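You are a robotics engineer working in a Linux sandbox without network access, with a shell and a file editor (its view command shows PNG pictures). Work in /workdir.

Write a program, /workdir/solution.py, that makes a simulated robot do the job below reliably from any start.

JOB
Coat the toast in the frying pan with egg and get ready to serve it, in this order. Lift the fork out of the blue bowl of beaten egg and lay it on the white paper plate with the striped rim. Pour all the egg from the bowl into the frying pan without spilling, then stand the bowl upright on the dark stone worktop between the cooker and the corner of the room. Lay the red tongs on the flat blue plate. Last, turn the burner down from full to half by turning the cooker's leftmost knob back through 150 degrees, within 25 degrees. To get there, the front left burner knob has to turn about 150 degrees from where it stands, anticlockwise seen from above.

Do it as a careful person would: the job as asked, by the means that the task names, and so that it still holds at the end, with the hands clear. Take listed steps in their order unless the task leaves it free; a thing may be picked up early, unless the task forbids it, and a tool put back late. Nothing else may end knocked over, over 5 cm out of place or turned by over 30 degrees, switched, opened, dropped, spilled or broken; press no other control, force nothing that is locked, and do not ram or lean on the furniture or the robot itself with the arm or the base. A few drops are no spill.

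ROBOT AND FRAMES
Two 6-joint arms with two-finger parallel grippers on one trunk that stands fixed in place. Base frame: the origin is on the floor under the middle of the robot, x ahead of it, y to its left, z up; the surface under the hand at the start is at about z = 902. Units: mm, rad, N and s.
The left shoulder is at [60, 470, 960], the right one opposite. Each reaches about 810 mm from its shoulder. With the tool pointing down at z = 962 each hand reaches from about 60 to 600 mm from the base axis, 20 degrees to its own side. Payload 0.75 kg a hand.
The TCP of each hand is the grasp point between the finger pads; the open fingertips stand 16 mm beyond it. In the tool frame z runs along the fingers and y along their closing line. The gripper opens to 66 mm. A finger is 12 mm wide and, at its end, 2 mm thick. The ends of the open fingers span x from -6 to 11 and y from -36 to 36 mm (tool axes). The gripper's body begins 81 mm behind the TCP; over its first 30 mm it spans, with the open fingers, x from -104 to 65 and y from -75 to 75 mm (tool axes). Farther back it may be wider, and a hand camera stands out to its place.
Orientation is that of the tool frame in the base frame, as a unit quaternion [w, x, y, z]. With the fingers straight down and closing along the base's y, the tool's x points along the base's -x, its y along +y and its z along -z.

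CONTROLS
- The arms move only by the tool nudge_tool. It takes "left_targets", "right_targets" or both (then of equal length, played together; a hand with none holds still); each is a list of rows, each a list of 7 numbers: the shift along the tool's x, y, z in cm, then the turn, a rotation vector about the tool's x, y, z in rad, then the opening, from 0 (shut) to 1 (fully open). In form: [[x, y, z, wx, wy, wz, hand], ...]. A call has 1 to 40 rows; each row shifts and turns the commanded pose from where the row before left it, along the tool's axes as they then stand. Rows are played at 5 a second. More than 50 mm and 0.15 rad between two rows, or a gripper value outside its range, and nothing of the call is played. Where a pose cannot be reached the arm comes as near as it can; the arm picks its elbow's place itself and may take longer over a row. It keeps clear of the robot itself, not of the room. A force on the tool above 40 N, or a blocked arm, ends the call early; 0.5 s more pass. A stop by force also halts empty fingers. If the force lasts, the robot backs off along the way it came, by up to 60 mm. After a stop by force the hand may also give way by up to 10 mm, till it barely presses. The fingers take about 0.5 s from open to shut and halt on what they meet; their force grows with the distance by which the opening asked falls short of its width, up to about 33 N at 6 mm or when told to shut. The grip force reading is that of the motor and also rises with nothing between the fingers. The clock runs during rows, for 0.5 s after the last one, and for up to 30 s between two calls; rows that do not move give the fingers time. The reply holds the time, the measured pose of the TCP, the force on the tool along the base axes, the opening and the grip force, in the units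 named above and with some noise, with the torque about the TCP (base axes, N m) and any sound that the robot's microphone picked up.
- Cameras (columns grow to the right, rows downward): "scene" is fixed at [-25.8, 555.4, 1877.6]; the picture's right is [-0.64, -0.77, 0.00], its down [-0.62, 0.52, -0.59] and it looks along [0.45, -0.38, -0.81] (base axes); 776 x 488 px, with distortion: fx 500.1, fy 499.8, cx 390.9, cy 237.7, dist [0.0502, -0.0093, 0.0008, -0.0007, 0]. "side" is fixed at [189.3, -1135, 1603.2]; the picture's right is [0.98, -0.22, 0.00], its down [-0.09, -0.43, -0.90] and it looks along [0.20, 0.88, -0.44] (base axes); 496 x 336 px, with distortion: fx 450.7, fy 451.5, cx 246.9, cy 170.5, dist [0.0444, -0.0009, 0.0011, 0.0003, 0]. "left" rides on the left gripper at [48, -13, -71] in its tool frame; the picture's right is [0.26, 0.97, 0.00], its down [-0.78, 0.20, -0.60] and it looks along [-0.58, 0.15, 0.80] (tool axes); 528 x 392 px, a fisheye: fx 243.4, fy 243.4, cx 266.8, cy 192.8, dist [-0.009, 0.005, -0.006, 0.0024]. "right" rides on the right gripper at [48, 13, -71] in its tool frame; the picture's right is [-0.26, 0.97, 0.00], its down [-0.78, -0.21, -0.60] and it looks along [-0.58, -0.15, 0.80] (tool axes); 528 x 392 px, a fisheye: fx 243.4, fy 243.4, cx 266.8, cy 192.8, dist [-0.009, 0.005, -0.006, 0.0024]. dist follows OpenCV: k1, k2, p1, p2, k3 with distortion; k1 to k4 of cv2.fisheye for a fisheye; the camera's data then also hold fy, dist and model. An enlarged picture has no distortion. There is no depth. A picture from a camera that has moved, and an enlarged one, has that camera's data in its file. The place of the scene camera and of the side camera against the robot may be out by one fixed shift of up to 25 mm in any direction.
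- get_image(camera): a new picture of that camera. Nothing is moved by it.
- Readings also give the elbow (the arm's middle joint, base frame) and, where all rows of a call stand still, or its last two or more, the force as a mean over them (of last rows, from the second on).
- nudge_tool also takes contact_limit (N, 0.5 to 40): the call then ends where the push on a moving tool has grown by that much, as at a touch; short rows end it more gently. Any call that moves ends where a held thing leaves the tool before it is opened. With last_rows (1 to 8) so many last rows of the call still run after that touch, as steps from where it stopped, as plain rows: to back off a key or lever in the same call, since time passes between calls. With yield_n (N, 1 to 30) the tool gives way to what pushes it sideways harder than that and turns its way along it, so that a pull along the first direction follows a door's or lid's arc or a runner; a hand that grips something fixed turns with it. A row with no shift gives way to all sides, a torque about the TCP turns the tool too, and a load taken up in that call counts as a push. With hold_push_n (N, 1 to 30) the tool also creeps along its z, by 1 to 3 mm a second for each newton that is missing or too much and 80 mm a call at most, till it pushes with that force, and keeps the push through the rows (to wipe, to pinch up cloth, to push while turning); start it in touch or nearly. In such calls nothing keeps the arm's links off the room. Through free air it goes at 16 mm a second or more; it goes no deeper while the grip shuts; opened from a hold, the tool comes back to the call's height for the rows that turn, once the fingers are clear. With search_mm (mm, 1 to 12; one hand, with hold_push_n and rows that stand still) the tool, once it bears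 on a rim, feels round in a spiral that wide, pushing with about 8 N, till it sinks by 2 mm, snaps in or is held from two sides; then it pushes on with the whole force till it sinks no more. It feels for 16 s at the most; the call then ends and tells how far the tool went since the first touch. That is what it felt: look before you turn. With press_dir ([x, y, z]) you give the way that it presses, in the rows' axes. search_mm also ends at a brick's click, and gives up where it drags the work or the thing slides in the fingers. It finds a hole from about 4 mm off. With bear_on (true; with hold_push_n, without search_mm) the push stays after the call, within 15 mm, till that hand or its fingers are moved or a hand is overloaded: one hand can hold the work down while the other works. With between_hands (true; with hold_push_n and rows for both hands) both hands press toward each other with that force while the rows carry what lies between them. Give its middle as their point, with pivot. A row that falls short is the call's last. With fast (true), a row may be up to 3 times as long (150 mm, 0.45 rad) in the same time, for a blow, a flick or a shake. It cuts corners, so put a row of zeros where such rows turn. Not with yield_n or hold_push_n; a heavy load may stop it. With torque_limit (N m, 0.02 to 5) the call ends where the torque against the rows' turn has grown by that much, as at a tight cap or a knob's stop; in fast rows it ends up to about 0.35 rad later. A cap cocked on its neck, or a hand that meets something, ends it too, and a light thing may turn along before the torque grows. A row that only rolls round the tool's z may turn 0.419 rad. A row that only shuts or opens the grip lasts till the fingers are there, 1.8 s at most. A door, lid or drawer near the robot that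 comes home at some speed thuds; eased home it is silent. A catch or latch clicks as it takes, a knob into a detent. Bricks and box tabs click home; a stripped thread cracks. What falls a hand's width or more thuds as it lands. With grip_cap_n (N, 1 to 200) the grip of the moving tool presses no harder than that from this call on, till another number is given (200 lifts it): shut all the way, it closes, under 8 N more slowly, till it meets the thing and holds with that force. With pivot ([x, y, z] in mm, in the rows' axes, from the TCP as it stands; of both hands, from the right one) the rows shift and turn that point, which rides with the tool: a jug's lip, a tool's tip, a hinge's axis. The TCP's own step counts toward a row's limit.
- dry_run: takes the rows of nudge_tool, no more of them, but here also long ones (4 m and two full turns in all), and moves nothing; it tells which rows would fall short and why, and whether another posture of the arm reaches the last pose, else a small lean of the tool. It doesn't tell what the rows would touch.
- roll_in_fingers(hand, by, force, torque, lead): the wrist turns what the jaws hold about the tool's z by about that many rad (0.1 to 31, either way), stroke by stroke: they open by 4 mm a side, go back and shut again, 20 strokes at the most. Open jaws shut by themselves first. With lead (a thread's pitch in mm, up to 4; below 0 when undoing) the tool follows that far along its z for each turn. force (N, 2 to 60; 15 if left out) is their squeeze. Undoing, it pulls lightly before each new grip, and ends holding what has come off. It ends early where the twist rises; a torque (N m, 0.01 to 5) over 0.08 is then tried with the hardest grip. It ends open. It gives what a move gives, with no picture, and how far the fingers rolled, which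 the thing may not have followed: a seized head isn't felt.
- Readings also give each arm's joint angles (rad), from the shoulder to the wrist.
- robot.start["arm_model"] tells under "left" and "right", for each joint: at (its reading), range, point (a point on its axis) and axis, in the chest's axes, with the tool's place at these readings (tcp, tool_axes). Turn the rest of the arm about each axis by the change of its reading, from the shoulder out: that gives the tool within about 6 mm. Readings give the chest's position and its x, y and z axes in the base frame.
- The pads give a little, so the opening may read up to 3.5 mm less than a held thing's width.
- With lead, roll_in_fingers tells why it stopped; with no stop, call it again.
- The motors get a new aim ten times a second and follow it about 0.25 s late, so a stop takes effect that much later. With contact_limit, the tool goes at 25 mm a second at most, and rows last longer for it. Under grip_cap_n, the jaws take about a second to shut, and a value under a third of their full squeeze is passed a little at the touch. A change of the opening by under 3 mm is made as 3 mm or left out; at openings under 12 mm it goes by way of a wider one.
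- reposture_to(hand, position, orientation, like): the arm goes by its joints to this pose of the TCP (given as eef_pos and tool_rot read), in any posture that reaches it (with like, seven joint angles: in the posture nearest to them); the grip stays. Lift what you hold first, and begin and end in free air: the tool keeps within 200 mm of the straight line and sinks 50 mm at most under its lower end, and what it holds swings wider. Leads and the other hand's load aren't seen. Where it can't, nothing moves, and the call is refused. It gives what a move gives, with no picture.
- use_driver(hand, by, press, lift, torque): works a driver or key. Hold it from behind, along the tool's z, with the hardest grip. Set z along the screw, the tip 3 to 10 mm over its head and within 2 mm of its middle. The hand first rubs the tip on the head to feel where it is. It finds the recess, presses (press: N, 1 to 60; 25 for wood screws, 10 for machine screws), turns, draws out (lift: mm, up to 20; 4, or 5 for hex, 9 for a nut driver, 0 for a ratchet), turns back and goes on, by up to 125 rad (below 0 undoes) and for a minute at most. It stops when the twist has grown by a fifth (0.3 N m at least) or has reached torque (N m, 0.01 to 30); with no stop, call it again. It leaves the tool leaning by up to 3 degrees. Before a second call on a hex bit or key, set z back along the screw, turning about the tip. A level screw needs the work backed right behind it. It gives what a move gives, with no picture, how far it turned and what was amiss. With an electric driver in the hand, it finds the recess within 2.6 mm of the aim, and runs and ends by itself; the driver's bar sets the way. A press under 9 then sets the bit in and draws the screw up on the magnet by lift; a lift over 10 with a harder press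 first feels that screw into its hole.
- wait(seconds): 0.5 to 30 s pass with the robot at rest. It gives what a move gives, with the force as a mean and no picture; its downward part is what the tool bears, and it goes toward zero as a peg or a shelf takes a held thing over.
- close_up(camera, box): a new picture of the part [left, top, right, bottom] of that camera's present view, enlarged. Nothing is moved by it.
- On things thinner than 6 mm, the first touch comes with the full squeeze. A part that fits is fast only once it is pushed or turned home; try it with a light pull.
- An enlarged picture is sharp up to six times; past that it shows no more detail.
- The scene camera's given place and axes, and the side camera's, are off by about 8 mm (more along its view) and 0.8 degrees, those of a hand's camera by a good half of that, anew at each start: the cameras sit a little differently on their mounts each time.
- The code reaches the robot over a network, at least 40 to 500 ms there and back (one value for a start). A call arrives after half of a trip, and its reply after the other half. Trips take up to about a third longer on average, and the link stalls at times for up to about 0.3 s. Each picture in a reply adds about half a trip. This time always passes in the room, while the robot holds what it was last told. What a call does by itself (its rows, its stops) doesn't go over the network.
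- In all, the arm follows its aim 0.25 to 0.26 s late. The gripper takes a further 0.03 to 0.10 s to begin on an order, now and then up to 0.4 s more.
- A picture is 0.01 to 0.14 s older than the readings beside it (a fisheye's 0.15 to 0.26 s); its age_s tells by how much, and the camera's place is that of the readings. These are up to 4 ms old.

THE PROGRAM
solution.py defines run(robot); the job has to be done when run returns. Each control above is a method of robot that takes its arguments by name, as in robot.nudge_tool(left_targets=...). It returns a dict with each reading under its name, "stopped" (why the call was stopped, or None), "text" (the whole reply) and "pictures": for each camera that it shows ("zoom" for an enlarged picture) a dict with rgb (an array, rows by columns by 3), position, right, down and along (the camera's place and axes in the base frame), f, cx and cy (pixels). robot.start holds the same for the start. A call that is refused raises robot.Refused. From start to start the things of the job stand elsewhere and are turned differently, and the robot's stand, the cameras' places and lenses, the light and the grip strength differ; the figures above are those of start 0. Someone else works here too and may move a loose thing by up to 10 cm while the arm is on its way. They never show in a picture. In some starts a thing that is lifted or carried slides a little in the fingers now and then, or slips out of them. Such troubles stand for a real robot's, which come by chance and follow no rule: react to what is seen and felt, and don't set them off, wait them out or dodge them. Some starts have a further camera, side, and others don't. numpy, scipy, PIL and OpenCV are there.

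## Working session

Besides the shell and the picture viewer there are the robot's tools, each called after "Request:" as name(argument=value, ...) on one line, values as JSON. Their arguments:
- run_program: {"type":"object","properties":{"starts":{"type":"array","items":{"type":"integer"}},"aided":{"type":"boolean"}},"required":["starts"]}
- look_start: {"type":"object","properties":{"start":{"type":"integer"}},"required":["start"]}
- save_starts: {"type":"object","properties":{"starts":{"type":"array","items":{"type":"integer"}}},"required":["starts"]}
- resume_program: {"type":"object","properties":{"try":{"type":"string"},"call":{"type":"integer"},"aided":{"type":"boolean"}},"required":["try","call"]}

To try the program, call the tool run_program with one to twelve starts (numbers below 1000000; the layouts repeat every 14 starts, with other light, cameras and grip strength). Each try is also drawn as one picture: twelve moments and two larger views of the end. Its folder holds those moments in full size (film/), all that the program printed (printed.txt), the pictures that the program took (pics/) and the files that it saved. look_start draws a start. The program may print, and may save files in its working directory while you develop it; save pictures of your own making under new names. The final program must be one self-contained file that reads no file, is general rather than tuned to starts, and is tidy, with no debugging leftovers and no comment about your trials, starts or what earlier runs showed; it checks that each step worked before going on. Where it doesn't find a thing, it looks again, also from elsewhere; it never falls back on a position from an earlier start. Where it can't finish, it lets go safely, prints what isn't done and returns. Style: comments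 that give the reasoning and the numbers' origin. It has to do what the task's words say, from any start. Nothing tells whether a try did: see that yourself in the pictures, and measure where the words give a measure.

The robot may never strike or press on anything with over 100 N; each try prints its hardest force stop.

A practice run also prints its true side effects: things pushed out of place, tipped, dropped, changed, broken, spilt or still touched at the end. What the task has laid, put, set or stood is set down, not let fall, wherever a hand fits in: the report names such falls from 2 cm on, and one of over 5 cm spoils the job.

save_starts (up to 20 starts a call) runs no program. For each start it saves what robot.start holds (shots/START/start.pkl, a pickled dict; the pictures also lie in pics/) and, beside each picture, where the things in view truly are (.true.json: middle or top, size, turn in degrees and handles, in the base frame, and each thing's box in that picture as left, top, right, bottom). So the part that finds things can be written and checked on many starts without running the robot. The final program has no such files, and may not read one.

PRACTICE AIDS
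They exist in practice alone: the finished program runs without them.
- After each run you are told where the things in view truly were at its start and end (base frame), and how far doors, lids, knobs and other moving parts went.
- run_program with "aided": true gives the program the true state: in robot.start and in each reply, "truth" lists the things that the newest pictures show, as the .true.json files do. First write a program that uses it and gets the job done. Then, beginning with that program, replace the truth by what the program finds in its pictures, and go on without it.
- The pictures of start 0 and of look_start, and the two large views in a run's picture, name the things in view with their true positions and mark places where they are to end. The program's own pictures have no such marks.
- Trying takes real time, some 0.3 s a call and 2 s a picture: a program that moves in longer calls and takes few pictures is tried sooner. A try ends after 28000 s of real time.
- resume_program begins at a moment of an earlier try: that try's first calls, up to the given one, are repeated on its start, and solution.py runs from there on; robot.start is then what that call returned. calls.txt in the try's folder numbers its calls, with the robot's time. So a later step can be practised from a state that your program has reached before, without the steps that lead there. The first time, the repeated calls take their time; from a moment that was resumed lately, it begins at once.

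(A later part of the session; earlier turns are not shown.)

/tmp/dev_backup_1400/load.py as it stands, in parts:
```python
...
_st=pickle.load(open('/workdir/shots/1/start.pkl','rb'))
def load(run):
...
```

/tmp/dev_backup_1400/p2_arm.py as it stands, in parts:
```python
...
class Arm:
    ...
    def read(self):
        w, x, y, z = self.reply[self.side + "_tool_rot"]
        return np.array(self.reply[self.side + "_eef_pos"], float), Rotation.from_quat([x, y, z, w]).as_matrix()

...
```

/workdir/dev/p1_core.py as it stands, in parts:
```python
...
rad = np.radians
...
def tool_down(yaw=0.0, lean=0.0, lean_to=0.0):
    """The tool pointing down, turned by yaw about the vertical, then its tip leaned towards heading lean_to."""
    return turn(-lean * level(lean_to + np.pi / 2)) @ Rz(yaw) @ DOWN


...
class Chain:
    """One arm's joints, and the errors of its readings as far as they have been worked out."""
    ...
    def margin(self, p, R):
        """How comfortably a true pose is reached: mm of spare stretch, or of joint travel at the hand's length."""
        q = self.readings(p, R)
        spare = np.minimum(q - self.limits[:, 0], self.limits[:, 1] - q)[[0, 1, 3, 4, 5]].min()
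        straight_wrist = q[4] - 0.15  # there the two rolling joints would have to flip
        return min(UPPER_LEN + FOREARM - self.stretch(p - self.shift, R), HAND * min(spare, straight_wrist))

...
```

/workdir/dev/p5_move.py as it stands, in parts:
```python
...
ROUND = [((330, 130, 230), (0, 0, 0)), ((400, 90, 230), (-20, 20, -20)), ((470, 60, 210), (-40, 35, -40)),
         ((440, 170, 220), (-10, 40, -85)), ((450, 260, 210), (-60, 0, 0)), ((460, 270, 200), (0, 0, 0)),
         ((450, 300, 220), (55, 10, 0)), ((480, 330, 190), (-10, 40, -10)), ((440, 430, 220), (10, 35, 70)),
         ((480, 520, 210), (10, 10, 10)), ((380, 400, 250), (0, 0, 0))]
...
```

```bash
cd /workdir && cat dev/main.py
```

```text
# ---------------------------------------------------------------- taking and putting down

def take(arm, pose, held, in_place):
    """From HOVER above: come down on a thing, shut the fingers and lift it a little. Says whether it came along.

    Twice on the way, last with the fingertips just above it, in_place(view) tells whether it is still there. If the
    fingers land on something all the same, the soft joints leave the hand hanging above its aim.
    """
    if not in_place(arm.look()):
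        return False
    arm.opening = held.opening
    arm.move([raised(pose, 35)], speed=80)
    arm.settle()
    if in_place(arm.look()) and not arm.follow([pose], speed=50, free=False) and arm.pose[0][2] < pose[0][2] + 9:
        arm.settle()
        arm.grip(0.0, rows=3)
        if held.widths[0] < arm.width < held.widths[1]:
            held.taken_at, arm.held = pose, held
            arm.move([raised(pose, 20)], speed=40)
            return True
        arm.grip(held.opening, rows=2)
    SAY('TAKE FAILED')  #DEV
    arm.move([raised(pose, HOVER)], speed=80)
    return False


def put_down(arm, pose, opening):
    """Lower the held thing until it rests, with the tool at about this pose; let go, rise, and tell where."""
    arm.move([raised(pose, 15)], speed=70)
    arm.settle()
    # The aim lies 5 mm too deep, so that the thing surely rests; the soft joints make some 7 N of that.
    arm.follow([raised(pose, -5)], speed=25, free=False)
    arm.check_grip()
    where, arm.held = arm.load[0], None
    arm.grip(opening, rows=2)
    arm.move([raised(pose, HOVER)], speed=80)
    return where


def seek_fork(arm, room, near, fallen):
    """Find the fork as it usually lies, in the bowl or on its plate; or, if it has fallen, wherever and however."""
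    def spot(view, near):
        if level_gap(near, room.paper.at) < level_gap(near, room.bowl.at):
            room.paper = find_paper_plate(view, room.top, room.paper.at, 130) or room.paper
            return find_fork(view, room, at_height(room.paper.at, room.top + 17), 40)
        room.bowl = find_bowl(view, room.top, room.bowl.at, 130) or room.bowl
        return find_fork(view, room, at_height(room.bowl.at, room.top + FORK_H), 49)

    if not fallen:
        with suppress(Failed):
            return look_for(arm, room, "fork", spot, near, 190)
    arm.opening, views = FULL_OPEN, []
    for earlier in room.first_views:
        travel(arm, room, earlier.tool, speed=200, spin=0.7)
        views.append(arm.look())
    room.bowl = best_of(find_bowl(view, room.top, room.bowl.at, 130) for view in views) or room.bowl
    room.paper = best_of(find_paper_plate(view, room.top, room.paper.at, 130) for view in views) or room.paper
    fork = find_fallen_fork(views, room, near)
    SAY('fallen fork', near, fork, find_fallen_fork.debug[1:], [t for t in views[-1].truth or [] if 'fork' in str(t)])  #DEV
    if not fork:
        return look_for(arm, room, "fork", spot, near, 190)
    fork.kind = FALLEN_FORK
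    if fork.at[2] + 64 * abs(np.sin(fork.pitch)) < room.top + 40:  # it isn't propped up
        # On its back its neck lies on the ground, so the fingertips go right down; a dish's floor adds 5 mm.
        in_dish = min(level_gap(fork.at, dish.at) for dish in (room.bowl, room.paper)) < PAPER_R
        fork.at[2], fork.pitch = room.top + 10 + 5 * in_dish, 0.0
        if level_gap(fork.at, room.bowl.at) < 50:
            fork.at, fork.kind = at_height(room.bowl.at, fork.at[2]), SUNK_FORK
    return fork


def seek_tongs(arm, room, near, fallen):
    """Find the tongs on their plate, or else on the cooker; fallen or not, they lie flat."""
    def spot(view, near):
        tongs = None
        if level_gap(near, room.plate.at) < 150:
            room.plate = find_blue_plate(view, room.top, room.plate.at, 130) or room.plate
            tongs = find_tongs(view, at_height(room.plate.at, room.top + TONGS_H + TONGS_UP), 60)
        return tongs or find_tongs(view, at_height(near, room.top + TONGS_H), 160)

    return look_for(arm, room, "tongs", spot, near, 270)


# The long things.
# height: of the gripped part above the worktop. grips: along them from the middle, the first at their balance.
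# depth: from the TCP down to the gripped part. opening and release: 9 mm a side more than their width there.
# widths: between which the shut fingers read when they hold them.
# on_plate: their pose there, from the plate's middle. The tongs span their plate's rim. The fork would slide off
# its plate's slope, so it lies with the tines on the floor and the handle on the rim.
FORK = SimpleNamespace(
    name="fork", seek=seek_fork, find=find_fork, plate="paper", find_plate=find_paper_plate,
    height=FORK_H, grips=[0], depth=5.0, opening=30.0, release=30.0, widths=(1, 24),
    on_plate=(np.array([-17.0, 0, 6]), Ry(rad(4))),
    points=np.array([[u, s * np.interp(u, *FORK_SHAPE), -28] for u in range(-68, 69, 17) for s in (-1, 1)]))
# A fallen fork is found less exactly, and its middle may be on the bowl's rim.
FALLEN_FORK = SimpleNamespace(**{**vars(FORK), "find": None, "grips": [0, -20, 20, -35, 35], "opening": 36.0})
# Little may show of one that is sunk in the egg, but it only fits within 30 mm of the bowl's middle.
SUNK_FORK = SimpleNamespace(**{**vars(FALLEN_FORK), "grips": [0], "opening": FULL_OPEN})
TONGS = SimpleNamespace(
    name="tongs", seek=seek_tongs, find=lambda view, room, *where: find_tongs(view, *where),
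    plate="plate", find_plate=find_blue_plate,
    height=TONGS_H, grips=[-30, -55, -80], depth=8.0, opening=58.0, release=58.0, widths=(7, 40),
    on_plate=(TONGS_UP * UP, np.eye(3)), points=box_points(range(-140, 141, 40), (-25, 25), [-15]))


def pick_up(arm, room, kind, thing):
    """Take a long thing, unless it is no longer where it was seen; says whether it did."""
    def in_place(view):
        if not kind.find:  # one picture can't tell; the fingers' opening will
            return True
        now = kind.find(view, room, thing.at, 30, thing.yaw)
        SAY('in place', now)  #DEV
        # The fingers hide one end, so these pictures tell the place across the thing better than along it.
        return now and abs((now.at - thing.at) @ level(thing.yaw + np.pi / 2)) < 7

    grip = best_grip(arm, room, kind, thing, getattr(room, kind.plate))
    SAY('grip', grip[0])  #DEV
    pose = compose(lying(thing), grip)
    travel(arm, room, raised(pose, HOVER), gap=25)
    return take(arm, pose, Thing(grip=grip, points=kind.points, opening=kind.opening, widths=kind.widths), in_place)


def put_on_plate(arm, room, kind):
    """Carry the held thing over its plate, follow the plate if that was moved, and lay it down. Returns where."""
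    grip = arm.held.grip
    for _ in range(4):
        plate = getattr(room, kind.plate)
        cost, pose = best_lay(arm, room, kind, grip, plate, arm.load)
        SAY('lay', cost, pose and np.degrees(heading(pose[1][:, 0])))  #DEV
        if cost == np.inf:
            break
        travel(arm, room, raised(compose(pose, grip), 50), gap=25)
        seen = kind.find_plate(arm.look(), room.top, plate.at, 130) or look_past_load(arm, room, kind, plate)
        SAY('plate', seen)  #DEV
        if not seen:
            break
        setattr(room, kind.plate, seen)
        if level_gap(seen.at, plate.at) < 20:
            pose = compose((pose[0] + at_height(seen.at - plate.at, 0), pose[1]), grip)
            return put_down(arm, pose, kind.release)
    return put_back(arm, room)  # to be taken anew, with a grip that suits the plate's new place


def look_past_load(arm, room, kind, plate):
    """The shut fingers hide much of the picture, so look from higher up with the plate well to one side of them."""
    p, R = arm.pose
    for side in (-1, 1):
        travel(arm, room, drawn_in(arm, (plate.at - R @ [-25, 90 * side, 190], R)))
        seen = kind.find_plate(arm.look(), room.top, plate.at, 150)
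        SAY('plate from above', seen)  #DEV
        if seen:
            break
    travel(arm, room, (p, R), gap=25)
    return seen


def put_back(arm, room):
    travel(arm, room, raised(arm.held.taken_at, HOVER), gap=25, speed=80, spin=0.3)
    return put_down(arm, arm.held.taken_at, arm.held.opening)


def lay_on_plate(arm, room, kind, near):
    """Take the thing and lay it on its plate, again if need be, until it is seen to lie there."""
    laid = fallen = False  # what has merely fallen onto the plate is taken up and set down properly
    for tries_left in range(7, -1, -1):
        thing = kind.seek(arm, room, near, fallen)
        if laid and level_gap(thing.at, getattr(room, kind.plate).at) < 48:  # about half the plate's radius
            return
        if not tries_left:
            raise Failed(f"the {kind.name} won't stay on the plate")
        near = thing.at
        try:
            if pick_up(arm, room, thing.kind or kind, thing):
                near, laid, fallen = at_height(put_on_plate(arm, room, thing.kind or kind), near[2]), True, False
        except Slipped as slip:
            near, laid, fallen = at_height(slip.args[0], near[2]), False, True
            SAY('slipped', near)  #DEV


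# ---------------------------------------------------------------- the steps

def survey(left, right, room):
    """Calibrate both arms and find the things, each in the pictures of the arm that is to work there."""
    for arm in left, right:
        if DROP == 'fork' and arm is right: break  #DEV
        views = get_bearings(arm, room)
        ahead = np.array([520, -200 * arm.chain.mirror, 0])  # the middle of what the arm reaches

        def sight(name, find):
            return first_sight(arm, room, views, name, lambda view: find(view, room.top, ahead, 480))

        if arm is left:
            room.bowl = sight("bowl", find_bowl)
            room.top = room.bowl.at[2] - BOWL_H
            room.paper, room.pan = sight("paper plate", find_paper_plate), sight("pan", find_pan)
            room.first_views, room.first_paper = views[:len(ROUND)], room.paper
            room.butter = best_of(find_butter(view, room.paper) for view in views)
            SAY('butter', room.butter)  #DEV
            room.handle = first_sight(arm, room, views, "pan's handle", lambda view: find_handle([view], room.pan))
            look_at_knob(arm, room)
            park(arm, room)
        else:
            room.plate = sight("blue plate", find_blue_plate)
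            room.tongs = first_sight(arm, room, views, "tongs",
                                     lambda view: find_tongs(view, at_height(room.plate.at, room.top + TONGS_H), 280))


def find_bowl_again(arm, room):
    room.bowl = look_for(arm, room, "bowl", lambda view, near: find_bowl(view, room.top, near, 150), room.bowl.at, 200)


def lay_fork(left, right, room):
    find_bowl_again(left, room)
    room.top = room.bowl.at[2] - BOWL_H
    lay_on_plate(left, room, FORK, at_height(room.bowl.at, room.top + FORK_H))


def lift_bowl(arm, room):
    def in_place(view):
        now = bowl_roughly(view, room.top, room.bowl.at, 40)
        SAY('bowl now', now)  #DEV
        return now is not None and level_gap(now, room.bowl.at) < 13

    for _ in range(5):
        find_bowl_again(arm, room)
        yaw, grip = best_rim_grip(arm, room)
        pose, ears = compose((room.bowl.at, Rz(yaw)), grip), room.bowl.ears - yaw
        travel(arm, room, raised(pose, HOVER), gap=25)
        held = Thing(grip=grip, points=bowl_points(ears), ears=ears, opening=36.0, widths=(1.5, 9))
        if take(arm, pose, held, in_place):
            room.bowl = None
            return
    raise Failed("the bowl can't be gripped")


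def watch_pan(arm, room, aside=0.0):
    """Put the right camera where it sees the pan and what is held over it, with the hand 250 mm from both."""
    travel(arm, room, viewpoint(arm, room.pan.at + 40 * UP, 350, rad(25) + aside, rad(40)))
    return arm.look()


def check_seat(arm):
    """See how the bowl sits in the fingers, and take that as the grip. Says whether it has turned there."""
    grip = seat_of_bowl(arm.look(), arm.held.grip)
    SAY('seat', grip is not None, getattr(seat_of_bowl, 'debug', None))  #DEV
    turned = grip is not None and apart(grip, arm.held.grip)[1] > rad(4)  # the fit is good to about 2 degrees
    if turned:
        arm.held.grip = grip
    return turned


def carry_to_pan(left, right, room):
    """Bring the bowl level to where the pour starts, until neither the pan nor the grip is seen to have changed."""
    check_seat(left)
    for aside in 0.0, 0.0, -0.4, 0.3, 0.0:
        held, bowl = left.held, left.load
        cost, pour = best_pour(left, room, held.grip, held.ears, pours_for(left, room, held.grip),
                               (at_height(bowl[0], room.top + BOWL_H + HOVER), Rz(heading(bowl[1][:, 0]))))
        SAY('pour', cost, pour and (np.degrees(pour[:2]), pour[2]))  #DEV
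        if cost == np.inf:
            return None
        start = pour_pose(left, room, held.grip, held.points, pour, 0.0)[0]
        travel(left, room, compose(start, held.grip), gap=24, speed=70, spin=0.3)  # slowly: the egg mustn't slop
        left.settle(5)
        view = watch_pan(right, room, aside) if aside else right.look()
        turned, pan = check_seat(left), find_pan(view, room.top, room.pan.at, 130)
        SAY('pan', pan)  #DEV
        if pan and level_gap(pan.at, room.pan.at) > 15:
            room.pan, room.handle = pan, find_handle([view], pan, room.handle) or room.handle
        elif pan and not turned:
            return pour
    raise Failed("the pan is not to be seen")


def tip_bowl(arm, room, pour):
    """Tip the bowl about its lip, let it run out, and tip it back."""
    def poses(tilts):
        return [compose(pour_pose(arm, room, arm.held.grip, arm.held.points, pour, tilt)[0], arm.held.grip)
                for tilt in tilts]

    tilts = np.linspace(0, LAST_TILT, 19)
    if DRY: tilts = tilts / 12  #DEV
    # In stages, so that the joints' lag and the bowl's seat are learned afresh; the slow pace keeps the stream thin.
    for stage in np.array_split(tilts[1:], 5):
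        arm.move(poses(stage), speed=60, spin=0.16, rest=0)
        check_seat(arm)
    arm.move(poses(tilts[-1:]), speed=60, spin=0.16, rest=10)
    arm.move(poses(tilts[-2::-2]), speed=100, spin=0.5)
    check_seat(arm)


def find_pan_again(arm, room):
    room.pan = look_for(arm, room, "pan", lambda view, near: find_pan(view, room.top, near, 150), room.pan.at, 280)


def agree_on_pan(left, right, room):
    """Both cameras look at the pan; what they differ by is how far the right arm's frame is off from the left's."""
    for aside in 0.0, -0.4, 0.3:
        find_pan_again(left, room)
        view = watch_pan(right, room, aside)
        pan = find_pan(view, room.top, room.pan.at, 150)
        SAY('right sees pan', pan)  #DEV
        if pan and norm(pan.at - room.pan.at) < 25:
            right.chain.shift = right.chain.shift + room.pan.at - pan.at
            room.handle = find_handle([view], pan, room.handle) or room.handle
            return
    raise Failed("the cameras don't agree on the pan")


def bowl_near(room, place):
    room.bowl = Thing(at=at_height(place, room.top + BOWL_H), ears=0.0)


def pour_egg(left, right, room):
    """Pour until the bowl's floor is seen bare and the pan's floor yellow round the toast."""
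    agree_on_pan(left, right, room)
    for _ in range(4):
        try:
            if not left.held:
                lift_bowl(left, room)
            pour = carry_to_pan(left, right, room)
            if not pour:  # the pan was moved to where this grip doesn't reach
                stand_bowl(left, right, room)
                continue
            tip_bowl(left, room, pour)
        except Slipped as slip:
            bowl_near(room, slip.args[0])
            continue
        in_bowl = egg_share(left.look(), compose(left.load, (-50 * UP, np.eye(3))), 0, 76)
        in_pan = egg_share(right.look(), (at_height(room.pan.at, room.top + 12), np.eye(3)), 74, 94)
        SAY('egg', in_bowl, in_pan)  #DEV
        if DRY: return  #DEV
        if in_bowl < 0.1 and in_pan > 0.2:
            return
    raise Failed("the egg isn't all in the pan")


def stand_bowl(left, right, room):
    """Stand the bowl on the worktop, again if need be, until its rim is seen there, level and at its height."""
    for _ in range(3):
        try:
            if not left.held:
                lift_bowl(left, room)
            pose = compose(best_stand(left, room), left.held.grip)
            SAY('stand', compose(pose, invert(left.held.grip))[0])  #DEV
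            travel(left, room, raised(pose, 50), gap=24, speed=90, spin=0.4)
            if check_seat(left):
                pose = compose(best_stand(left, room), left.held.grip)
                travel(left, room, raised(pose, 50), gap=24, speed=90, spin=0.4)
            bowl_near(room, put_down(left, pose, left.held.opening))
        except Slipped as slip:
            bowl_near(room, slip.args[0])
        find_bowl_again(left, room)
        if room.bowl.at[1] > room.knob.at[1] + STONE_FROM + FOOT_R and abs(room.bowl.at[2] - room.top - BOWL_H) < 10:
            return
    raise Failed("the bowl doesn't stand on the worktop")


def lay_tongs(left, right, room):
    lay_on_plate(right, room, TONGS, room.tongs.at)
    park(right, room)


def turn_knob(left, right, room):
    """Turn the knob by 150 degrees, and correct until its pointer is seen within 12 of that."""
    find_pan_again(left, room)  # its handle is close to the knob
    look_at_knob(left, room)
    target = room.knob.pointer + rad(150)
    for _ in range(4):
        poses = best_turn(left, room, wrap(target - room.knob.pointer))
        travel(left, room, poses[0], gap=20)
        left.opening = KNOB_OPENING
        for pose in poses[2:4]:
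            left.move([pose], speed=60)
            left.settle()
        left.grip(0.0, rows=3)
        if 8 < left.width < 24:  # else the fingers have missed the bar, or hold the round base
            left.follow(poses[4:-3], spin=0.5, free=False)
            way_out = [(left.pose[0] - back * left.pose[1][:, 2], left.pose[1]) for back in (25, 100)]
        else:
            way_out = poses[2::-1]
        left.grip(KNOB_OPENING, rows=2)
        left.move(way_out, speed=80)
        look_at_knob(left, room)
        if abs(wrap(target - room.knob.pointer)) < rad(12):
            return
    if abs(wrap(target - room.knob.pointer)) > rad(20):
        raise Failed("the knob doesn't follow the fingers")


STEPS = [("finding the things", survey), ("laying the fork on the paper plate", lay_fork),
         ("pouring the egg into the pan", pour_egg), ("standing the bowl on the worktop", stand_bowl),
         ("laying the tongs on the blue plate", lay_tongs), ("turning the burner down", turn_knob)]


def let_go(arm, room):
    """Put back whatever the hand still holds, and take the hand out of the way."""
    if arm.held:
        put_back(arm, room)
    if room.handle:
        park(arm, room)


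def run(robot):
    left, right, room = Arm(robot, "left"), Arm(robot, "right"), Room()
    for number, (name, step) in enumerate(STEPS):
        try:
            SAY('STEP', name)  #DEV
            step(left, right, room)
            if DROP and step is lay_fork: return DROP == 'fork' or lay_tongs(left, right, room)  #DEV
        except (Failed, Slipped, robot.Refused) as trouble:
            print(f"Stopped while {name}: {trouble}.")
            print("Not done:", "; ".join(name for name, _ in STEPS[number:]))
            break
    for arm in left, right:
        try:
            let_go(arm, room)
        except (Failed, Slipped, robot.Refused) as trouble:
            print(f"The {arm.side} hand could not be taken clear: {trouble}")
_travel = travel; _dropped = set()  #DEV
def travel(arm, room, goal, **k):  #DEV
    if DROP and arm.held and arm.held.opening != 36 and arm.side not in _dropped:  #DEV
        _dropped.add(arm.side); f = 0.1 + (0.6 if arm.side == 'left' else 0.8) * (abs(arm.robot.start['left_ft_force'][0] * 7.3 + arm.robot.start['right_ft_force'][2] * 3.1 + arm.chain.mirror * .2) % 1)  #DEV
        mid = between(raised(arm.pose, 30), goal, f); _travel(arm, room, raised(mid, max(0, room.rise(placed(compose(mid, invert(arm.held.grip)), arm.held.points), 25))), **k)  #DEV
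        SAY('DROP', f, arm.load[0]); arm.grip(50.0, rows=3); arm.grip(0.0, rows=3); arm.check_grip()  #DEV
    return _travel(arm, room, goal, **k)  #DEV
_run = run  #DEV
def run(robot):  #DEV
    try: _run(robot)  #DEV
    except Exception: traceback.print_exc()  #DEV
    finally: DUMP()  #DEV
```

```bash
cd /workdir && cat dev/p2_arm.py && sed -n 1,200p dev/p1_core.py
```

```text
# ---------------------------------------------------------------- the arms

FULL_OPEN = 66.0
STILL = [0.0] * 6


class Arm:
    """Moves one hand by true poses and keeps track of the pose that it was last told."""

    def __init__(self, robot, side):
        self.robot, self.side = robot, side
        self.chain = Chain(side, robot.start["arm_model"][side], robot.start["chest position"])
        self.reply = robot.start
        self.told = self.read
        self.goal = self.pose
        self.opening = FULL_OPEN
        self.held = None  # what the fingers hold: its points, the tool's pose in its frame, where it was taken
        self.way = np.zeros(6, int)  # 1 where a joint's reading last went up
        self.lag = np.zeros((2, 6))  # by that way and by joint

    @property
    def read(self):
        w, x, y, z = self.reply[self.side + "_tool_rot"]
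        return np.array(self.reply[self.side + "_eef_pos"], float), Rotation.from_quat([x, y, z, w]).as_matrix()

    @property
    def pose(self):
        return self.chain.true_pose(*self.read)

    @property
    def width(self):
        return self.reply[self.side + "_width"]

    @property
    def load(self):
        """The pose of the held thing."""
        return compose(self.pose, invert(self.held.grip))

    def play(self, rows, **options):
        self.reply = self.robot.nudge_tool(**{self.side + "_targets": rows}, **options)
        return self.reply["stopped"]

    def follow(self, poses, speed=150.0, spin=0.6, rest=1, free=True, **options):
        """Go through true poses in straight lines, at mm/s and rad/s. Returns why it was stopped, or None.

        Friction makes each joint stop short, by an amount that depends on which way it last turned. That lag is
        added to its aim, and learned anew from every move that is free of contact.
        """
        start, told, rows = self.pose, self.told, []
        turned_at, joints, hand = self.chain.inverse(*self.read), np.arange(6), self.opening / FULL_OPEN
        for pose in poses:
            n = int(np.ceil(5 * max(*apart(start, pose) / [speed, spin], 0.01)))
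            for k in range(1, n + 1):
                q = self.chain.readings(*between(start, pose, k / n))
                moves = np.abs(q - turned_at) > 0.003
                self.way, turned_at = np.where(moves, q > turned_at, self.way), np.where(moves, q, turned_at)
                aim = self.chain.forward(q + self.lag[self.way, joints])[:2]
                shift, twist = told[1].T @ (aim[0] - told[0]), rotvec(told[1].T @ aim[1])
                parts = int(max(norm(shift) / 49, norm(twist) / 0.148)) + 1  # a row's limits
                for j in range(parts):
                    rows.append(np.r_[turn(-twist * j / parts) @ shift / parts / 10, twist / parts, hand])
                told = aim
            start = pose
        rows = [row.tolist() for row in rows] + [STILL + [hand]] * rest
        self.goal = poses[-1]
        for k in range(0, len(rows), 40):
            stopped = self.play(rows[k:k + 40], **options)
            if stopped:
                LOG(self, rows, options)  #DEV
                self.told = self.read
                return stopped
        self.told = told
        LOG(self, rows, options, free)  #DEV
        if free:
            lag = self.chain.inverse(*told) - self.chain.inverse(*self.read)
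            self.lag[self.way, joints] = np.clip(lag, -0.09, 0.09)
        return None

    def move(self, poses, **pace):
        """Follow poses through free air. Friction alone can read as a push, so a stop is given two more tries."""
        for _ in range(3):
            stopped = self.follow(poses, **pace)
            if stopped and self.held:  # if the load has left, the fingers need a moment to show it
                self.grip(0.0, rows=2)
            self.check_grip()
            if not stopped:
                return
            poses = poses[np.argmin([apart(self.pose, pose) @ [1, 200] for pose in poses]):]
        raise Failed(f"the {self.side} arm is held up: {stopped}")

    def settle(self, within=3.0):
        """Aim at the goal again until the TCP is within so many mm of it."""
        for _ in range(2):
            if norm(self.goal[0] - self.pose[0]) > within:
                self.move([self.goal], speed=60)

    def grip(self, opening, rows=1):
        self.opening = opening
        self.play([STILL + [opening / FULL_OPEN]] * rows)
        LOG(self, [0] * rows, {})  #DEV

    def check_grip(self):
        if self.held and self.width < 1.0:  # the thinnest thing held, the bowl's wall, reads over 2
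            last, self.held = self.load[0], None
            self.follow([raised(self.pose, 40)])  # clear of it before the fingers open
            raise Slipped(last)

    def look(self):
        reply = self.robot.get_image(camera=self.side)
        view = View(reply["pictures"][self.side], self.chain, self.read, self.width)
        view.truth = reply.get('truth'); KEEP(view, self.side)  #DEV
        return view
"""Coat the toast with egg and get ready to serve it.

The arms' readings are off by some degrees, so the program first looks round with both hand cameras and
works out the joints' zero errors from those pictures. From then on it knows where its fingers and cameras
truly are, finds each thing anew just before it reaches for it, and checks each step by eye or by feel.
Lengths are in mm, in the base frame; angles are in rad unless they go through rad().
"""
from contextlib import suppress
from types import SimpleNamespace

import cv2
import numpy as np
import scipy.sparse as sparse
from scipy import ndimage
from scipy.optimize import least_squares
from scipy.sparse.linalg import spsolve
from scipy.spatial import cKDTree
from scipy.spatial.transform import Rotation

rad = np.radians
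norm = np.linalg.norm
UP = np.array([0.0, 0.0, 1.0])
DOWN = np.diag([-1.0, 1.0, -1.0])  # the tool pointing down, closing along y


class Failed(Exception):
    """A step could not be done; the text says what is amiss."""


class Slipped(Exception):
    """The shut fingers hold nothing any more; the argument is where the thing's middle last was."""


# ---------------------------------------------------------------- geometry

def unit(v):
    v = np.asarray(v, float)
    return v / (norm(v, axis=-1, keepdims=True) + 1e-12)


def turn(vector):
    """The matrix of a rotation vector."""
    return cv2.Rodrigues(np.array(vector, float))[0]


def rotvec(R):
    return Rotation.from_matrix(R).as_rotvec()


def Rz(a):
    c, s = np.cos(a), np.sin(a)
    return np.array([[c, -s, 0], [s, c, 0], [0, 0, 1.0]])


def Ry(a):
    c, s = np.cos(a), np.sin(a)
    return np.array([[c, 0, s], [0, 1.0, 0], [-s, 0, c]])


def wrap(a, period=2 * np.pi):
    return (a + period / 2) % period - period / 2


def level(a):
    """The level unit vector(s) at heading a."""
    return np.stack([np.cos(a), np.sin(a), np.zeros_like(a, float)], -1)


def heading(v):
    return np.arctan2(v[1], v[0])


def at_height(p, z):
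    return np.array([p[0], p[1], z], float)


def tool_down(yaw=0.0, lean=0.0, lean_to=0.0):
    """The tool pointing down, turned by yaw about the vertical, then its tip leaned towards heading lean_to."""
    return turn(-lean * level(lean_to + np.pi / 2)) @ Rz(yaw) @ DOWN


def between(a, b, s):
    """The pose a fraction s of the way from pose a to pose b; a pose is (position, rotation matrix)."""
    return a[0] + s * (b[0] - a[0]), a[1] @ turn(s * rotvec(a[1].T @ b[1]))


def apart(a, b):
    """The distance and the angle between two poses."""
    return np.array([norm(b[0] - a[0]), norm(rotvec(a[1].T @ b[1]))])


def compose(a, b):
    return a[0] + a[1] @ b[0], a[1] @ b[1]


def invert(a):
    return -a[1].T @ a[0], a[1].T


def raised(pose, height):
    return pose[0] + height * UP, pose[1]


def placed(pose, points):
    """Points given in a pose's own frame, in the frame that the pose is given in."""
    return pose[0] + points @ pose[1].T


def level_gap(a, b):
    return norm((a - b)[..., :2], axis=-1)


def box_points(xs, ys, zs):
    return np.array([[x, y, z] for x in xs for y in ys for z in zs], float)


# ---------------------------------------------------------------- the arms' kinematics

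# Link lengths as robot.start["arm_model"] gives them: the elbow lies 300 along and 60 beside the upper arm.
UPPER, FOREARM, HAND = np.array([60.0, 0.0, 300.0]), 300.0, 200.0
UPPER_LEN, UPPER_BEND = norm(UPPER), np.arctan2(UPPER[0], UPPER[2])
JOINTS = [0, 1, 3, 4, 5, 6]  # the third of the seven readings is no joint
# How far each joint gives under the arm's weight, in rad per mm of lever (fitted to pictures of the room).
SAG = np.array([0.0, 0.0, 6e-5, 0.0, 0.0, 0.0])


class Chain:
    """One arm's joints, and the errors of its readings as far as they have been worked out."""

    def __init__(self, side, model, chest):
        self.shoulder = np.array(chest, float) + model["point"][1]
        self.mirror = -1.0 if side == "left" else 1.0  # the left arm's rolling joints count the other way
        self.limits = np.array(model["range"], float)[JOINTS]
        # Zero errors of the six joints, then shift and turn of the camera on its mount.
        self.errors, self.shift = np.zeros(12), np.zeros(3)

    def forward(self, q):
        """The TCP's position and rotation, the elbow and the wrist."""
        m = self.mirror
        R = Rz(m * q[0]) @ Ry(q[1])
        elbow = self.shoulder + R @ UPPER
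        R = R @ Ry(q[2])
        wrist = elbow + R[:, 2] * FOREARM
        R = R @ Rz(m * q[3]) @ Ry(q[4]) @ Rz(m * q[5])
        return wrist + R[:, 2] * HAND, R, elbow, wrist

    def stretch(self, p, R):
        """The distance from shoulder to wrist; the straight arm gives 606."""
        return norm(p - R[:, 2] * HAND - self.shoulder)

    def inverse(self, p, R):
        """The joint angles with the elbow up and the wrist bent down; out of reach, those of the straight arm."""
        w = p - R[:, 2] * HAND - self.shoulder
        bend = np.arccos(np.clip((w @ w - UPPER_LEN ** 2 - FOREARM ** 2) / (2 * UPPER_LEN * FOREARM), -1, 1))
        lift = np.arctan2(np.hypot(w[0], w[1]), w[2]) - np.arctan2(FOREARM * np.sin(bend),
                                                                   UPPER_LEN + FOREARM * np.cos(bend))
        M = (Rz(heading(w)) @ Ry(lift + bend)).T @ R
        m = self.mirror
        return np.array([m * heading(w), lift - UPPER_BEND, bend + UPPER_BEND, m * np.arctan2(M[1, 2], M[0, 2]),
                         np.arccos(np.clip(M[2, 2], -1, 1)), m * np.arctan2(M[2, 1], -M[2, 0])])

    def joint_error(self, q, errors):
        p, R, elbow, wrist = self.forward(q)
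        lever = level(self.mirror * q[0]) @ ((p + wrist) / 2 - elbow)
        return errors[:6] + SAG * lever

    def adopt(self, errors):
        """Pictures leave a shift of the whole arm open. It is chosen so that the fingertips are read rightly in a
        plain pose ahead of the shoulder, which brings both arms into one frame within a few mm."""
        self.errors, self.shift = errors, np.zeros(3)
        plain = self.shoulder + [340, 0, 40]
        self.shift = plain - self.true_pose(plain, DOWN)[0]

    def true_pose(self, p, R, errors=None):
        """Where the tool is when it is read at (p, R)."""
        q = self.inverse(p, R)
        p, R = self.forward(q + self.joint_error(q, self.errors if errors is None else errors))[:2]
        return p + self.shift, R

    def readings(self, p, R):
        """The joint angles that are read when the tool is truly at (p, R)."""
        q = self.inverse(p - self.shift, R)
        return q - self.joint_error(q, self.errors)

    def camera_pose(self, read, mount, errors):
        p, R = self.true_pose(*read, errors)
        return p + R @ (mount[0] + errors[6:9]), R @ turn(errors[9:]) @ mount[1]

    def margin(self, p, R):
        """How comfortably a true pose is reached: mm of spare stretch, or of joint travel at the hand's length."""
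        q = self.readings(p, R)
        spare = np.minimum(q - self.limits[:, 0], self.limits[:, 1] - q)[[0, 1, 3, 4, 5]].min()
        straight_wrist = q[4] - 0.15  # there the two rolling joints would have to flip
        return min(UPPER_LEN + FOREARM - self.stretch(p - self.shift, R), HAND * min(spare, straight_wrist))

    def passes_end(self, poses):
        """Whether the last joint would have to pass its end to go through these closely spaced poses."""
        return np.abs(np.diff([self.readings(*pose)[5] for pose in poses])).max() > np.pi

    def way_margin(self, a, b):
```

```bash
cd /workdir && cat dev/ed.py dev/load.py; grep -n "stop\|m=[0-9] \|m=-" runs/021_start37/trace.txt | head -20
```

```text
def sub(p,*pairs):
    s=open(p).read()
    for a,b in pairs:
        assert s.count(a)==1,(p,a,s.count(a)); s=s.replace(a,b)
    open(p,'w').write(s)
def block(p,a,b,new):
    s=open(p).read(); i=s.index(a); j=s.index(b,i+1); open(p,'w').write(s[:i]+new+s[j:])
P1,P2,P3,P4,P5,M=['dev/'+f for f in 'p1_core.py p2_arm.py p3_see.py p4_plan.py p5_move.py main.py'.split()]
import pickle,sys,time,glob,os
exec(open('/workdir/dev/p1_core.py').read())
exec(open('/workdir/dev/p0_dev.py').read())
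for f in sorted(glob.glob('/workdir/dev/p[2-8]*.py')): exec(open(f).read())
np.set_printoptions(precision=1,suppress=True,linewidth=200)
_st=pickle.load(open('/workdir/shots/1/start.pkl','rb'))
def load(run):
    d=pickle.load(open(f'/workdir/runs/{run}/log.pkl','rb')); V=[]
    ch={h:Chain(h,_st['arm_model'][h],[0,0,960]) for h in('left','right')}
    for x in d['views']:
        v=View.__new__(View); v.__dict__.update(x); v.layers={}
        if x.get('model',1) is None: V.append(None); continue
        if len(v.dist)==4: v.dist=np.r_[v.dist[::-1],1]
        if x['chain']:
            v.chain=ch['left' if x['chain'][0]<0 else 'right']; v.chain.adopt(x['chain'][1])
        V.append(v)
    d['ch']=ch
    return V,d
def ortho(v,o,a,b,ra,rb,s=4,grid=10,gamma=1.0):
    A=np.arange(ra[0],ra[1],1/s);B=np.arange(rb[0],rb[1],1/s)
    P=np.array(o,float)+A[None,:,None]*np.array(a,float)+B[:,None,None]*np.array(b,float)
    im=(255*(v.sample(P)/255.)**gamma).astype(np.uint8)[...,::-1].copy(); ov=im.copy()
    for k in range(int(np.ceil(ra[0]/grid))*grid,int(ra[1]),grid):
        x=int((k-ra[0])*s); cv2.line(ov,(x,0),(x,len(B)),(0,255,0) if k else (0,0,255),1); cv2.putText(im,str(k),(x+1,10),0,0.33,(255,255,0),1); cv2.putText(ov,str(k),(x+1,10),0,0.33,(255,255,0),1)
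    for k in range(int(np.ceil(rb[0]/grid))*grid,int(rb[1]),grid):
        y=int((k-rb[0])*s); cv2.line(ov,(0,y),(len(A),y),(0,255,0) if k else (0,0,255),1); cv2.putText(im,str(k),(0,y-1),0,0.33,(255,255,0),1); cv2.putText(ov,str(k),(0,y-1),0,0.33,(255,255,0),1)
    return cv2.addWeighted(im,0.7,ov,0.3,0)
def tile(ims,cols,out='/tmp/m.png'):
    h=max(i.shape[0] for i in ims);w=max(i.shape[1] for i in ims)
    ims=[np.pad(i,((0,h-i.shape[0]),(0,w-i.shape[1]),(0,0))) for i in ims]; ims+=[ims[0]*0]*(-len(ims)%cols)
    cv2.imwrite(out,np.vstack([np.hstack(ims[k:k+cols]) for k in range(0,len(ims),cols)]))
def tri(obs):
    O=np.array([v.C for v,_ in obs]);D=np.array([(v.bearings(u)@v.R.T)[0] for v,u in obs]);M=np.eye(3)-D[:,:,None]*D[:,None,:]
    x=np.linalg.solve(M.sum(0),np.einsum('nij,nj->i',M,O)); return x,norm(np.einsum('nij,nj->ni',M,x-O),axis=1)
140:   t=215.8 wall=590 l n=9  p=[ 316.  122. 1188.] off=[ 0.8 11.9  2.5] rot=[-1.6 -1.9  0.2] m=4 F=[ 6. -9. 10.] w=66.0 g=0.0 stopped in row 9 (left hand): the force on the tool passed its limit at 40 N (the readings are from after the stop); the commanded pose is now the measured one
141:   t=216.8 wall=593 l n=2  p=[ 313.  117. 1189.] off=[-1.5  6.5  3.1] rot=[-2.4 -2.1  0.3] m=4 F=[-15.  20. -28.] w=66.0 g=0.1 
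143:   t=219.1 wall=599 l n=6  p=[ 390.   63. 1166.] off=[  5.5  -7.2 -20.1] rot=[-0.9 -1.7  0.4] m=1 F=[-11.  17. -13.] w=66.0 g=0.0 
149:   t=226.7 wall=618 l n=10  p=[ 440.  244. 1165.] off=[ 4.6  3.5 -1. ] rot=[-0.9  0.4 -0.3] m=9 F=[ 24. -13.  17.] w=66.0 g=0.2 
```

```bash
cd /workdir && cat > /tmp/t8.py <<'E'
exec(open('/workdir/dev/load.py').read())
ch=Chain('left',_st['arm_model']['left'],[0,0,960])
print(np.degrees(ch.limits).round(0).tolist())
import glob,pickle
tops=[]
for f in glob.glob('/workdir/shots/*/start.pkl'):
    s=pickle.load(open(f,'rb')); tops.append((s['chest position'],s['left_eef_pos'][2],s['right_eef_pos'][2]))
print(sorted(set(round(t[0][2]) for t in tops)))
for top in (880,902,925):
  for sh in [(0,0,0),(-30,20,20),(-15,-20,40),(15,-20,-10),(15,-20,10),(20,-25,0),(-30,20,0),(-30,20,10),(-20,-25,0)]:
    print(top,sh,[round(ch.margin(np.array([x,y,top+z])+sh,tool_down(rad(a),rad(b),rad(c)))) for (x,y,z),(a,b,c) in ROUND])
E
python3 /tmp/t8.py; grep -n "class Room" -A40 dev/p4_plan.py | head -70; grep -h "> bowl Thing\|> bowl (" runs/017*/trace.txt | head -30 | cut -c1-120
```

```text
[[-175.0, 175.0], [-104.0, 70.0], [2.0, 178.0], [-175.0, 175.0], [-105.0, 126.0], [-175.0, 175.0]]
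[960]
880 (0, 0, 0) [48, 43, 55, 104, 54, 56, 88, 120, 115, 98, 81]
880 (-30, 20, 20) [61, 57, 73, 120, 69, 72, 100, 133, 110, 105, 69]
880 (-15, -20, 40) [17, 12, 29, 83, 31, 35, 64, 150, 86, 84, 53]
880 (15, -20, -10) [35, 28, 39, 92, 41, 43, 77, 117, 114, 94, 86]
880 (15, -20, 10) [22, 17, 29, 81, 29, 32, 64, 130, 103, 82, 72]
880 (20, -25, 0) [23, 17, 28, 81, 30, 32, 65, 124, 104, 84, 78]
880 (-30, 20, 0) [74, 69, 85, 133, 82, 85, 114, 119, 121, 119, 83]
880 (-30, 20, 10) [68, 63, 79, 127, 76, 78, 107, 126, 115, 112, 76]
880 (-20, -25, 0) [42, 36, 51, 110, 57, 61, 92, 125, 106, 115, 82]
902 (0, 0, 0) [34, 29, 43, 91, 40, 43, 73, 135, 103, 84, 66]
902 (-30, 20, 20) [46, 42, 60, 106, 55, 58, 84, 147, 98, 89, 53]
902 (-15, -20, 40) [-7, -2, 16, 69, 17, 21, 48, 156, 73, 68, 36]
902 (15, -20, -10) [21, 15, 28, 79, 28, 31, 63, 131, 101, 80, 71]
902 (15, -20, 10) [9, 3, 17, 68, 16, 19, 50, 144, 89, 67, 56]
902 (20, -25, 0) [10, 4, 17, 68, 17, 19, 51, 138, 90, 70, 62]
902 (-30, 20, 0) [60, 55, 72, 119, 68, 71, 99, 134, 109, 103, 67]
902 (-30, 20, 10) [53, 49, 66, 112, 61, 64, 92, 141, 103, 96, 60]
902 (-20, -25, 0) [28, 22, 39, 96, 44, 47, 77, 139, 94, 100, 67]
925 (0, 0, 0) [19, 14, 30, 77, 26, 29, 57, 150, 90, 68, 48]
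925 (-30, 20, 20) [28, 26, 45, 90, 39, 42, 68, 162, 85, 73, 36]
925 (-15, -20, 40) [-30, -18, 2, 54, -13, 5, 32, 139, 59, 51, 17]
925 (15, -20, -10) [7, 1, 15, 66, 14, 17, 48, 146, 87, 65, 53]
925 (15, -20, 10) [-19, -11, 4, 53, 2, 5, 34, 142, 74, 52, 37]
925 (20, -25, 0) [-15, -10, 4, 54, 3, 6, 36, 144, 75, 55, 44]
925 (-30, 20, 0) [44, 40, 58, 104, 52, 56, 82, 149, 96, 87, 51]
925 (-30, 20, 10) [37, 33, 52, 97, 46, 49, 75, 156, 90, 80, 44]
925 (-20, -25, 0) [13, 8, 26, 82, 29, 33, 62, 154, 81, 84, 50]
26:class Room:
27-    """The worktop's height and where each thing was last seen; None if it wasn't yet, or is in the hand."""
28-
29-    def __init__(self):
30-        self.top = 902.0  # the task's figure; the true height is then measured by the rims
31-        self.bowl = self.paper = self.butter = self.plate = self.tongs = self.pan = self.handle = self.knob = None
32-        self.first_views = self.first_paper = None  # the left hand's first round, and the paper plate in it
33-
34-    def posts(self):
35-        """Upright cylinders that hold what stands on the worktop: centres, radii, heights."""
36-        line = handle_line(self.pan, self.handle.yaw, np.linspace(PAN_R, 284, 14))
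37-        posts = [(self.pan.at, PAN_R, PAN_H)] + [(p, 17, p[2] - self.pan.at[2] + PAN_H + 11) for p in line]
38-        posts += [(plate.at, r, 38) for plate, r in ((self.paper, PAPER_R), (self.plate, PLATE_R)) if plate]
39-        if self.bowl:
40-            posts.append((self.bowl.at, BOWL_R, BOWL_H))
41-            posts += [(self.bowl.at + s * 85 * level(self.bowl.ears), EAR_R - 85, BOWL_H) for s in (-1, 1)]
42-        return (np.array(column) for column in zip(*posts))
43-
44-    def rise(self, points, gap):
45-        """How far the points have to be raised to pass gap mm above and beside all that stands on the worktop."""
46-        centres, radii, heights = self.posts()
47-        over = level_gap(points[:, None], centres) < radii + gap
48-        return (self.top + (over * heights).max(1) + gap - points[:, 2]).max()
49-
50-    def clearance(self, points, but=None):
51-        """The points' least distance from the things on the worktop, but for one, and from those along the wall."""
52-        centres, radii, heights = self.posts()
53-        distance = np.hypot((level_gap(points[:, None], centres) - radii).clip(0),
54-                            (points[:, 2:] - self.top - heights).clip(0))
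55-        if but:
56-            distance = distance[:, level_gap(centres, but.at) > 0]
57-        return min(distance.min(), self.from_wall(points))
58-
59-    def on_bowl_wall(self, points):
60-        """Which points are within 10 mm of the middle of the bowl's flaring wall."""
61-        z = points[..., 2] - self.top
62-        return (np.abs(level_gap(points, self.bowl.at) - np.interp(z, [0, BOWL_H], [77, 91])) < 10) & (z < BOWL_H + 10)
63-
64-    def from_wall(self, points):
65-        """How far the points stay in front of the tall things along the wall, which begin 430 mm behind the knob."""
66-        return self.knob.at[0] + 430 - points[:, 0].max() if self.knob else np.inf
  > bowl (([514.8, 265.4, 974. ]), score=0.002, ears=2.897)
  > bowl (([515.2, 265.3, 972.6]), score=0.002, ears=2.862) 
  > bowl (([566.8, 265.9, 973.2]), score=0.002, ears=2.792)
  > bowl (([566.4, 266.5, 974.3]), score=0.002, ears=2.897) 
  > bowl (([566.4, 266.6, 974.3]), score=0.002, ears=2.897) 
  > bowl (([576.8, 285.1, 973.8]), score=0.002, ears=3.106) 
  > bowl (([566. , 266.2, 971.6]), score=0.002, ears=2.757)
  > bowl (([565.6, 266.6, 972.9]), score=0.002, ears=2.862) 
  > bowl (([565.6, 266.5, 972.7]), score=0.002, ears=2.862) 
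  > bowl (([574.6, 284.9, 973. ]), score=0.002, ears=3.106) 
  > bowl (([563.6, 265.1, 970.5]), score=0.002, ears=2.757)
  > bowl (([563.3, 265.2, 970.8]), score=0.002, ears=2.862) 
  > bowl (([563.6, 265.2, 970.7]), score=0.002, ears=2.827) 
  > bowl (([565.8, 282.8, 970.7]), score=0.003, ears=3.071) 
  > bowl (([518.5, 265.5, 976.5]), score=0.003, ears=2.897)
  > bowl (([519.1, 265.6, 974.7]), score=0.003, ears=2.862) 
  > bowl (([518.9, 265.5, 975. ]), score=0.002, ears=2.862) 
  > bowl (([528.8, 275. , 974.9]), score=0.003, ears=3.106) 
  > bowl (([566.8, 266.7, 974.3]), score=0.002, ears=2.757)
  > bowl (([567.2, 266.5, 974.5]), score=0.003, ears=2.897) 
  > bowl (([566.8, 266.8, 974.9]), score=0.003, ears=2.897) 
  > bowl (([578.9, 280.2, 974.4]), score=0.002, ears=3.071) 
  > bowl (([565.7, 316.1, 971.4]), score=0.002, ears=2.897)
  > bowl (([566.3, 316.2, 972.3]), score=0.002, ears=2.897) 
  > bowl (([566. , 316.3, 972.1]), score=0.002, ears=2.897) 
  > bowl (([568. , 331.8, 971.9]), score=0.002, ears=2.548) 
  > bowl (([566.1, 265.7, 971. ]), score=0.002, ears=2.792)
  > bowl (([565.9, 265.7, 972.1]), score=0.002, ears=2.862) 
  > bowl (([564.4, 266. , 971.8]), score=0.002, ears=2.862) 
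  > bowl (([546.8, 281.4, 971.9]), score=0.002, ears=3.036) 
```

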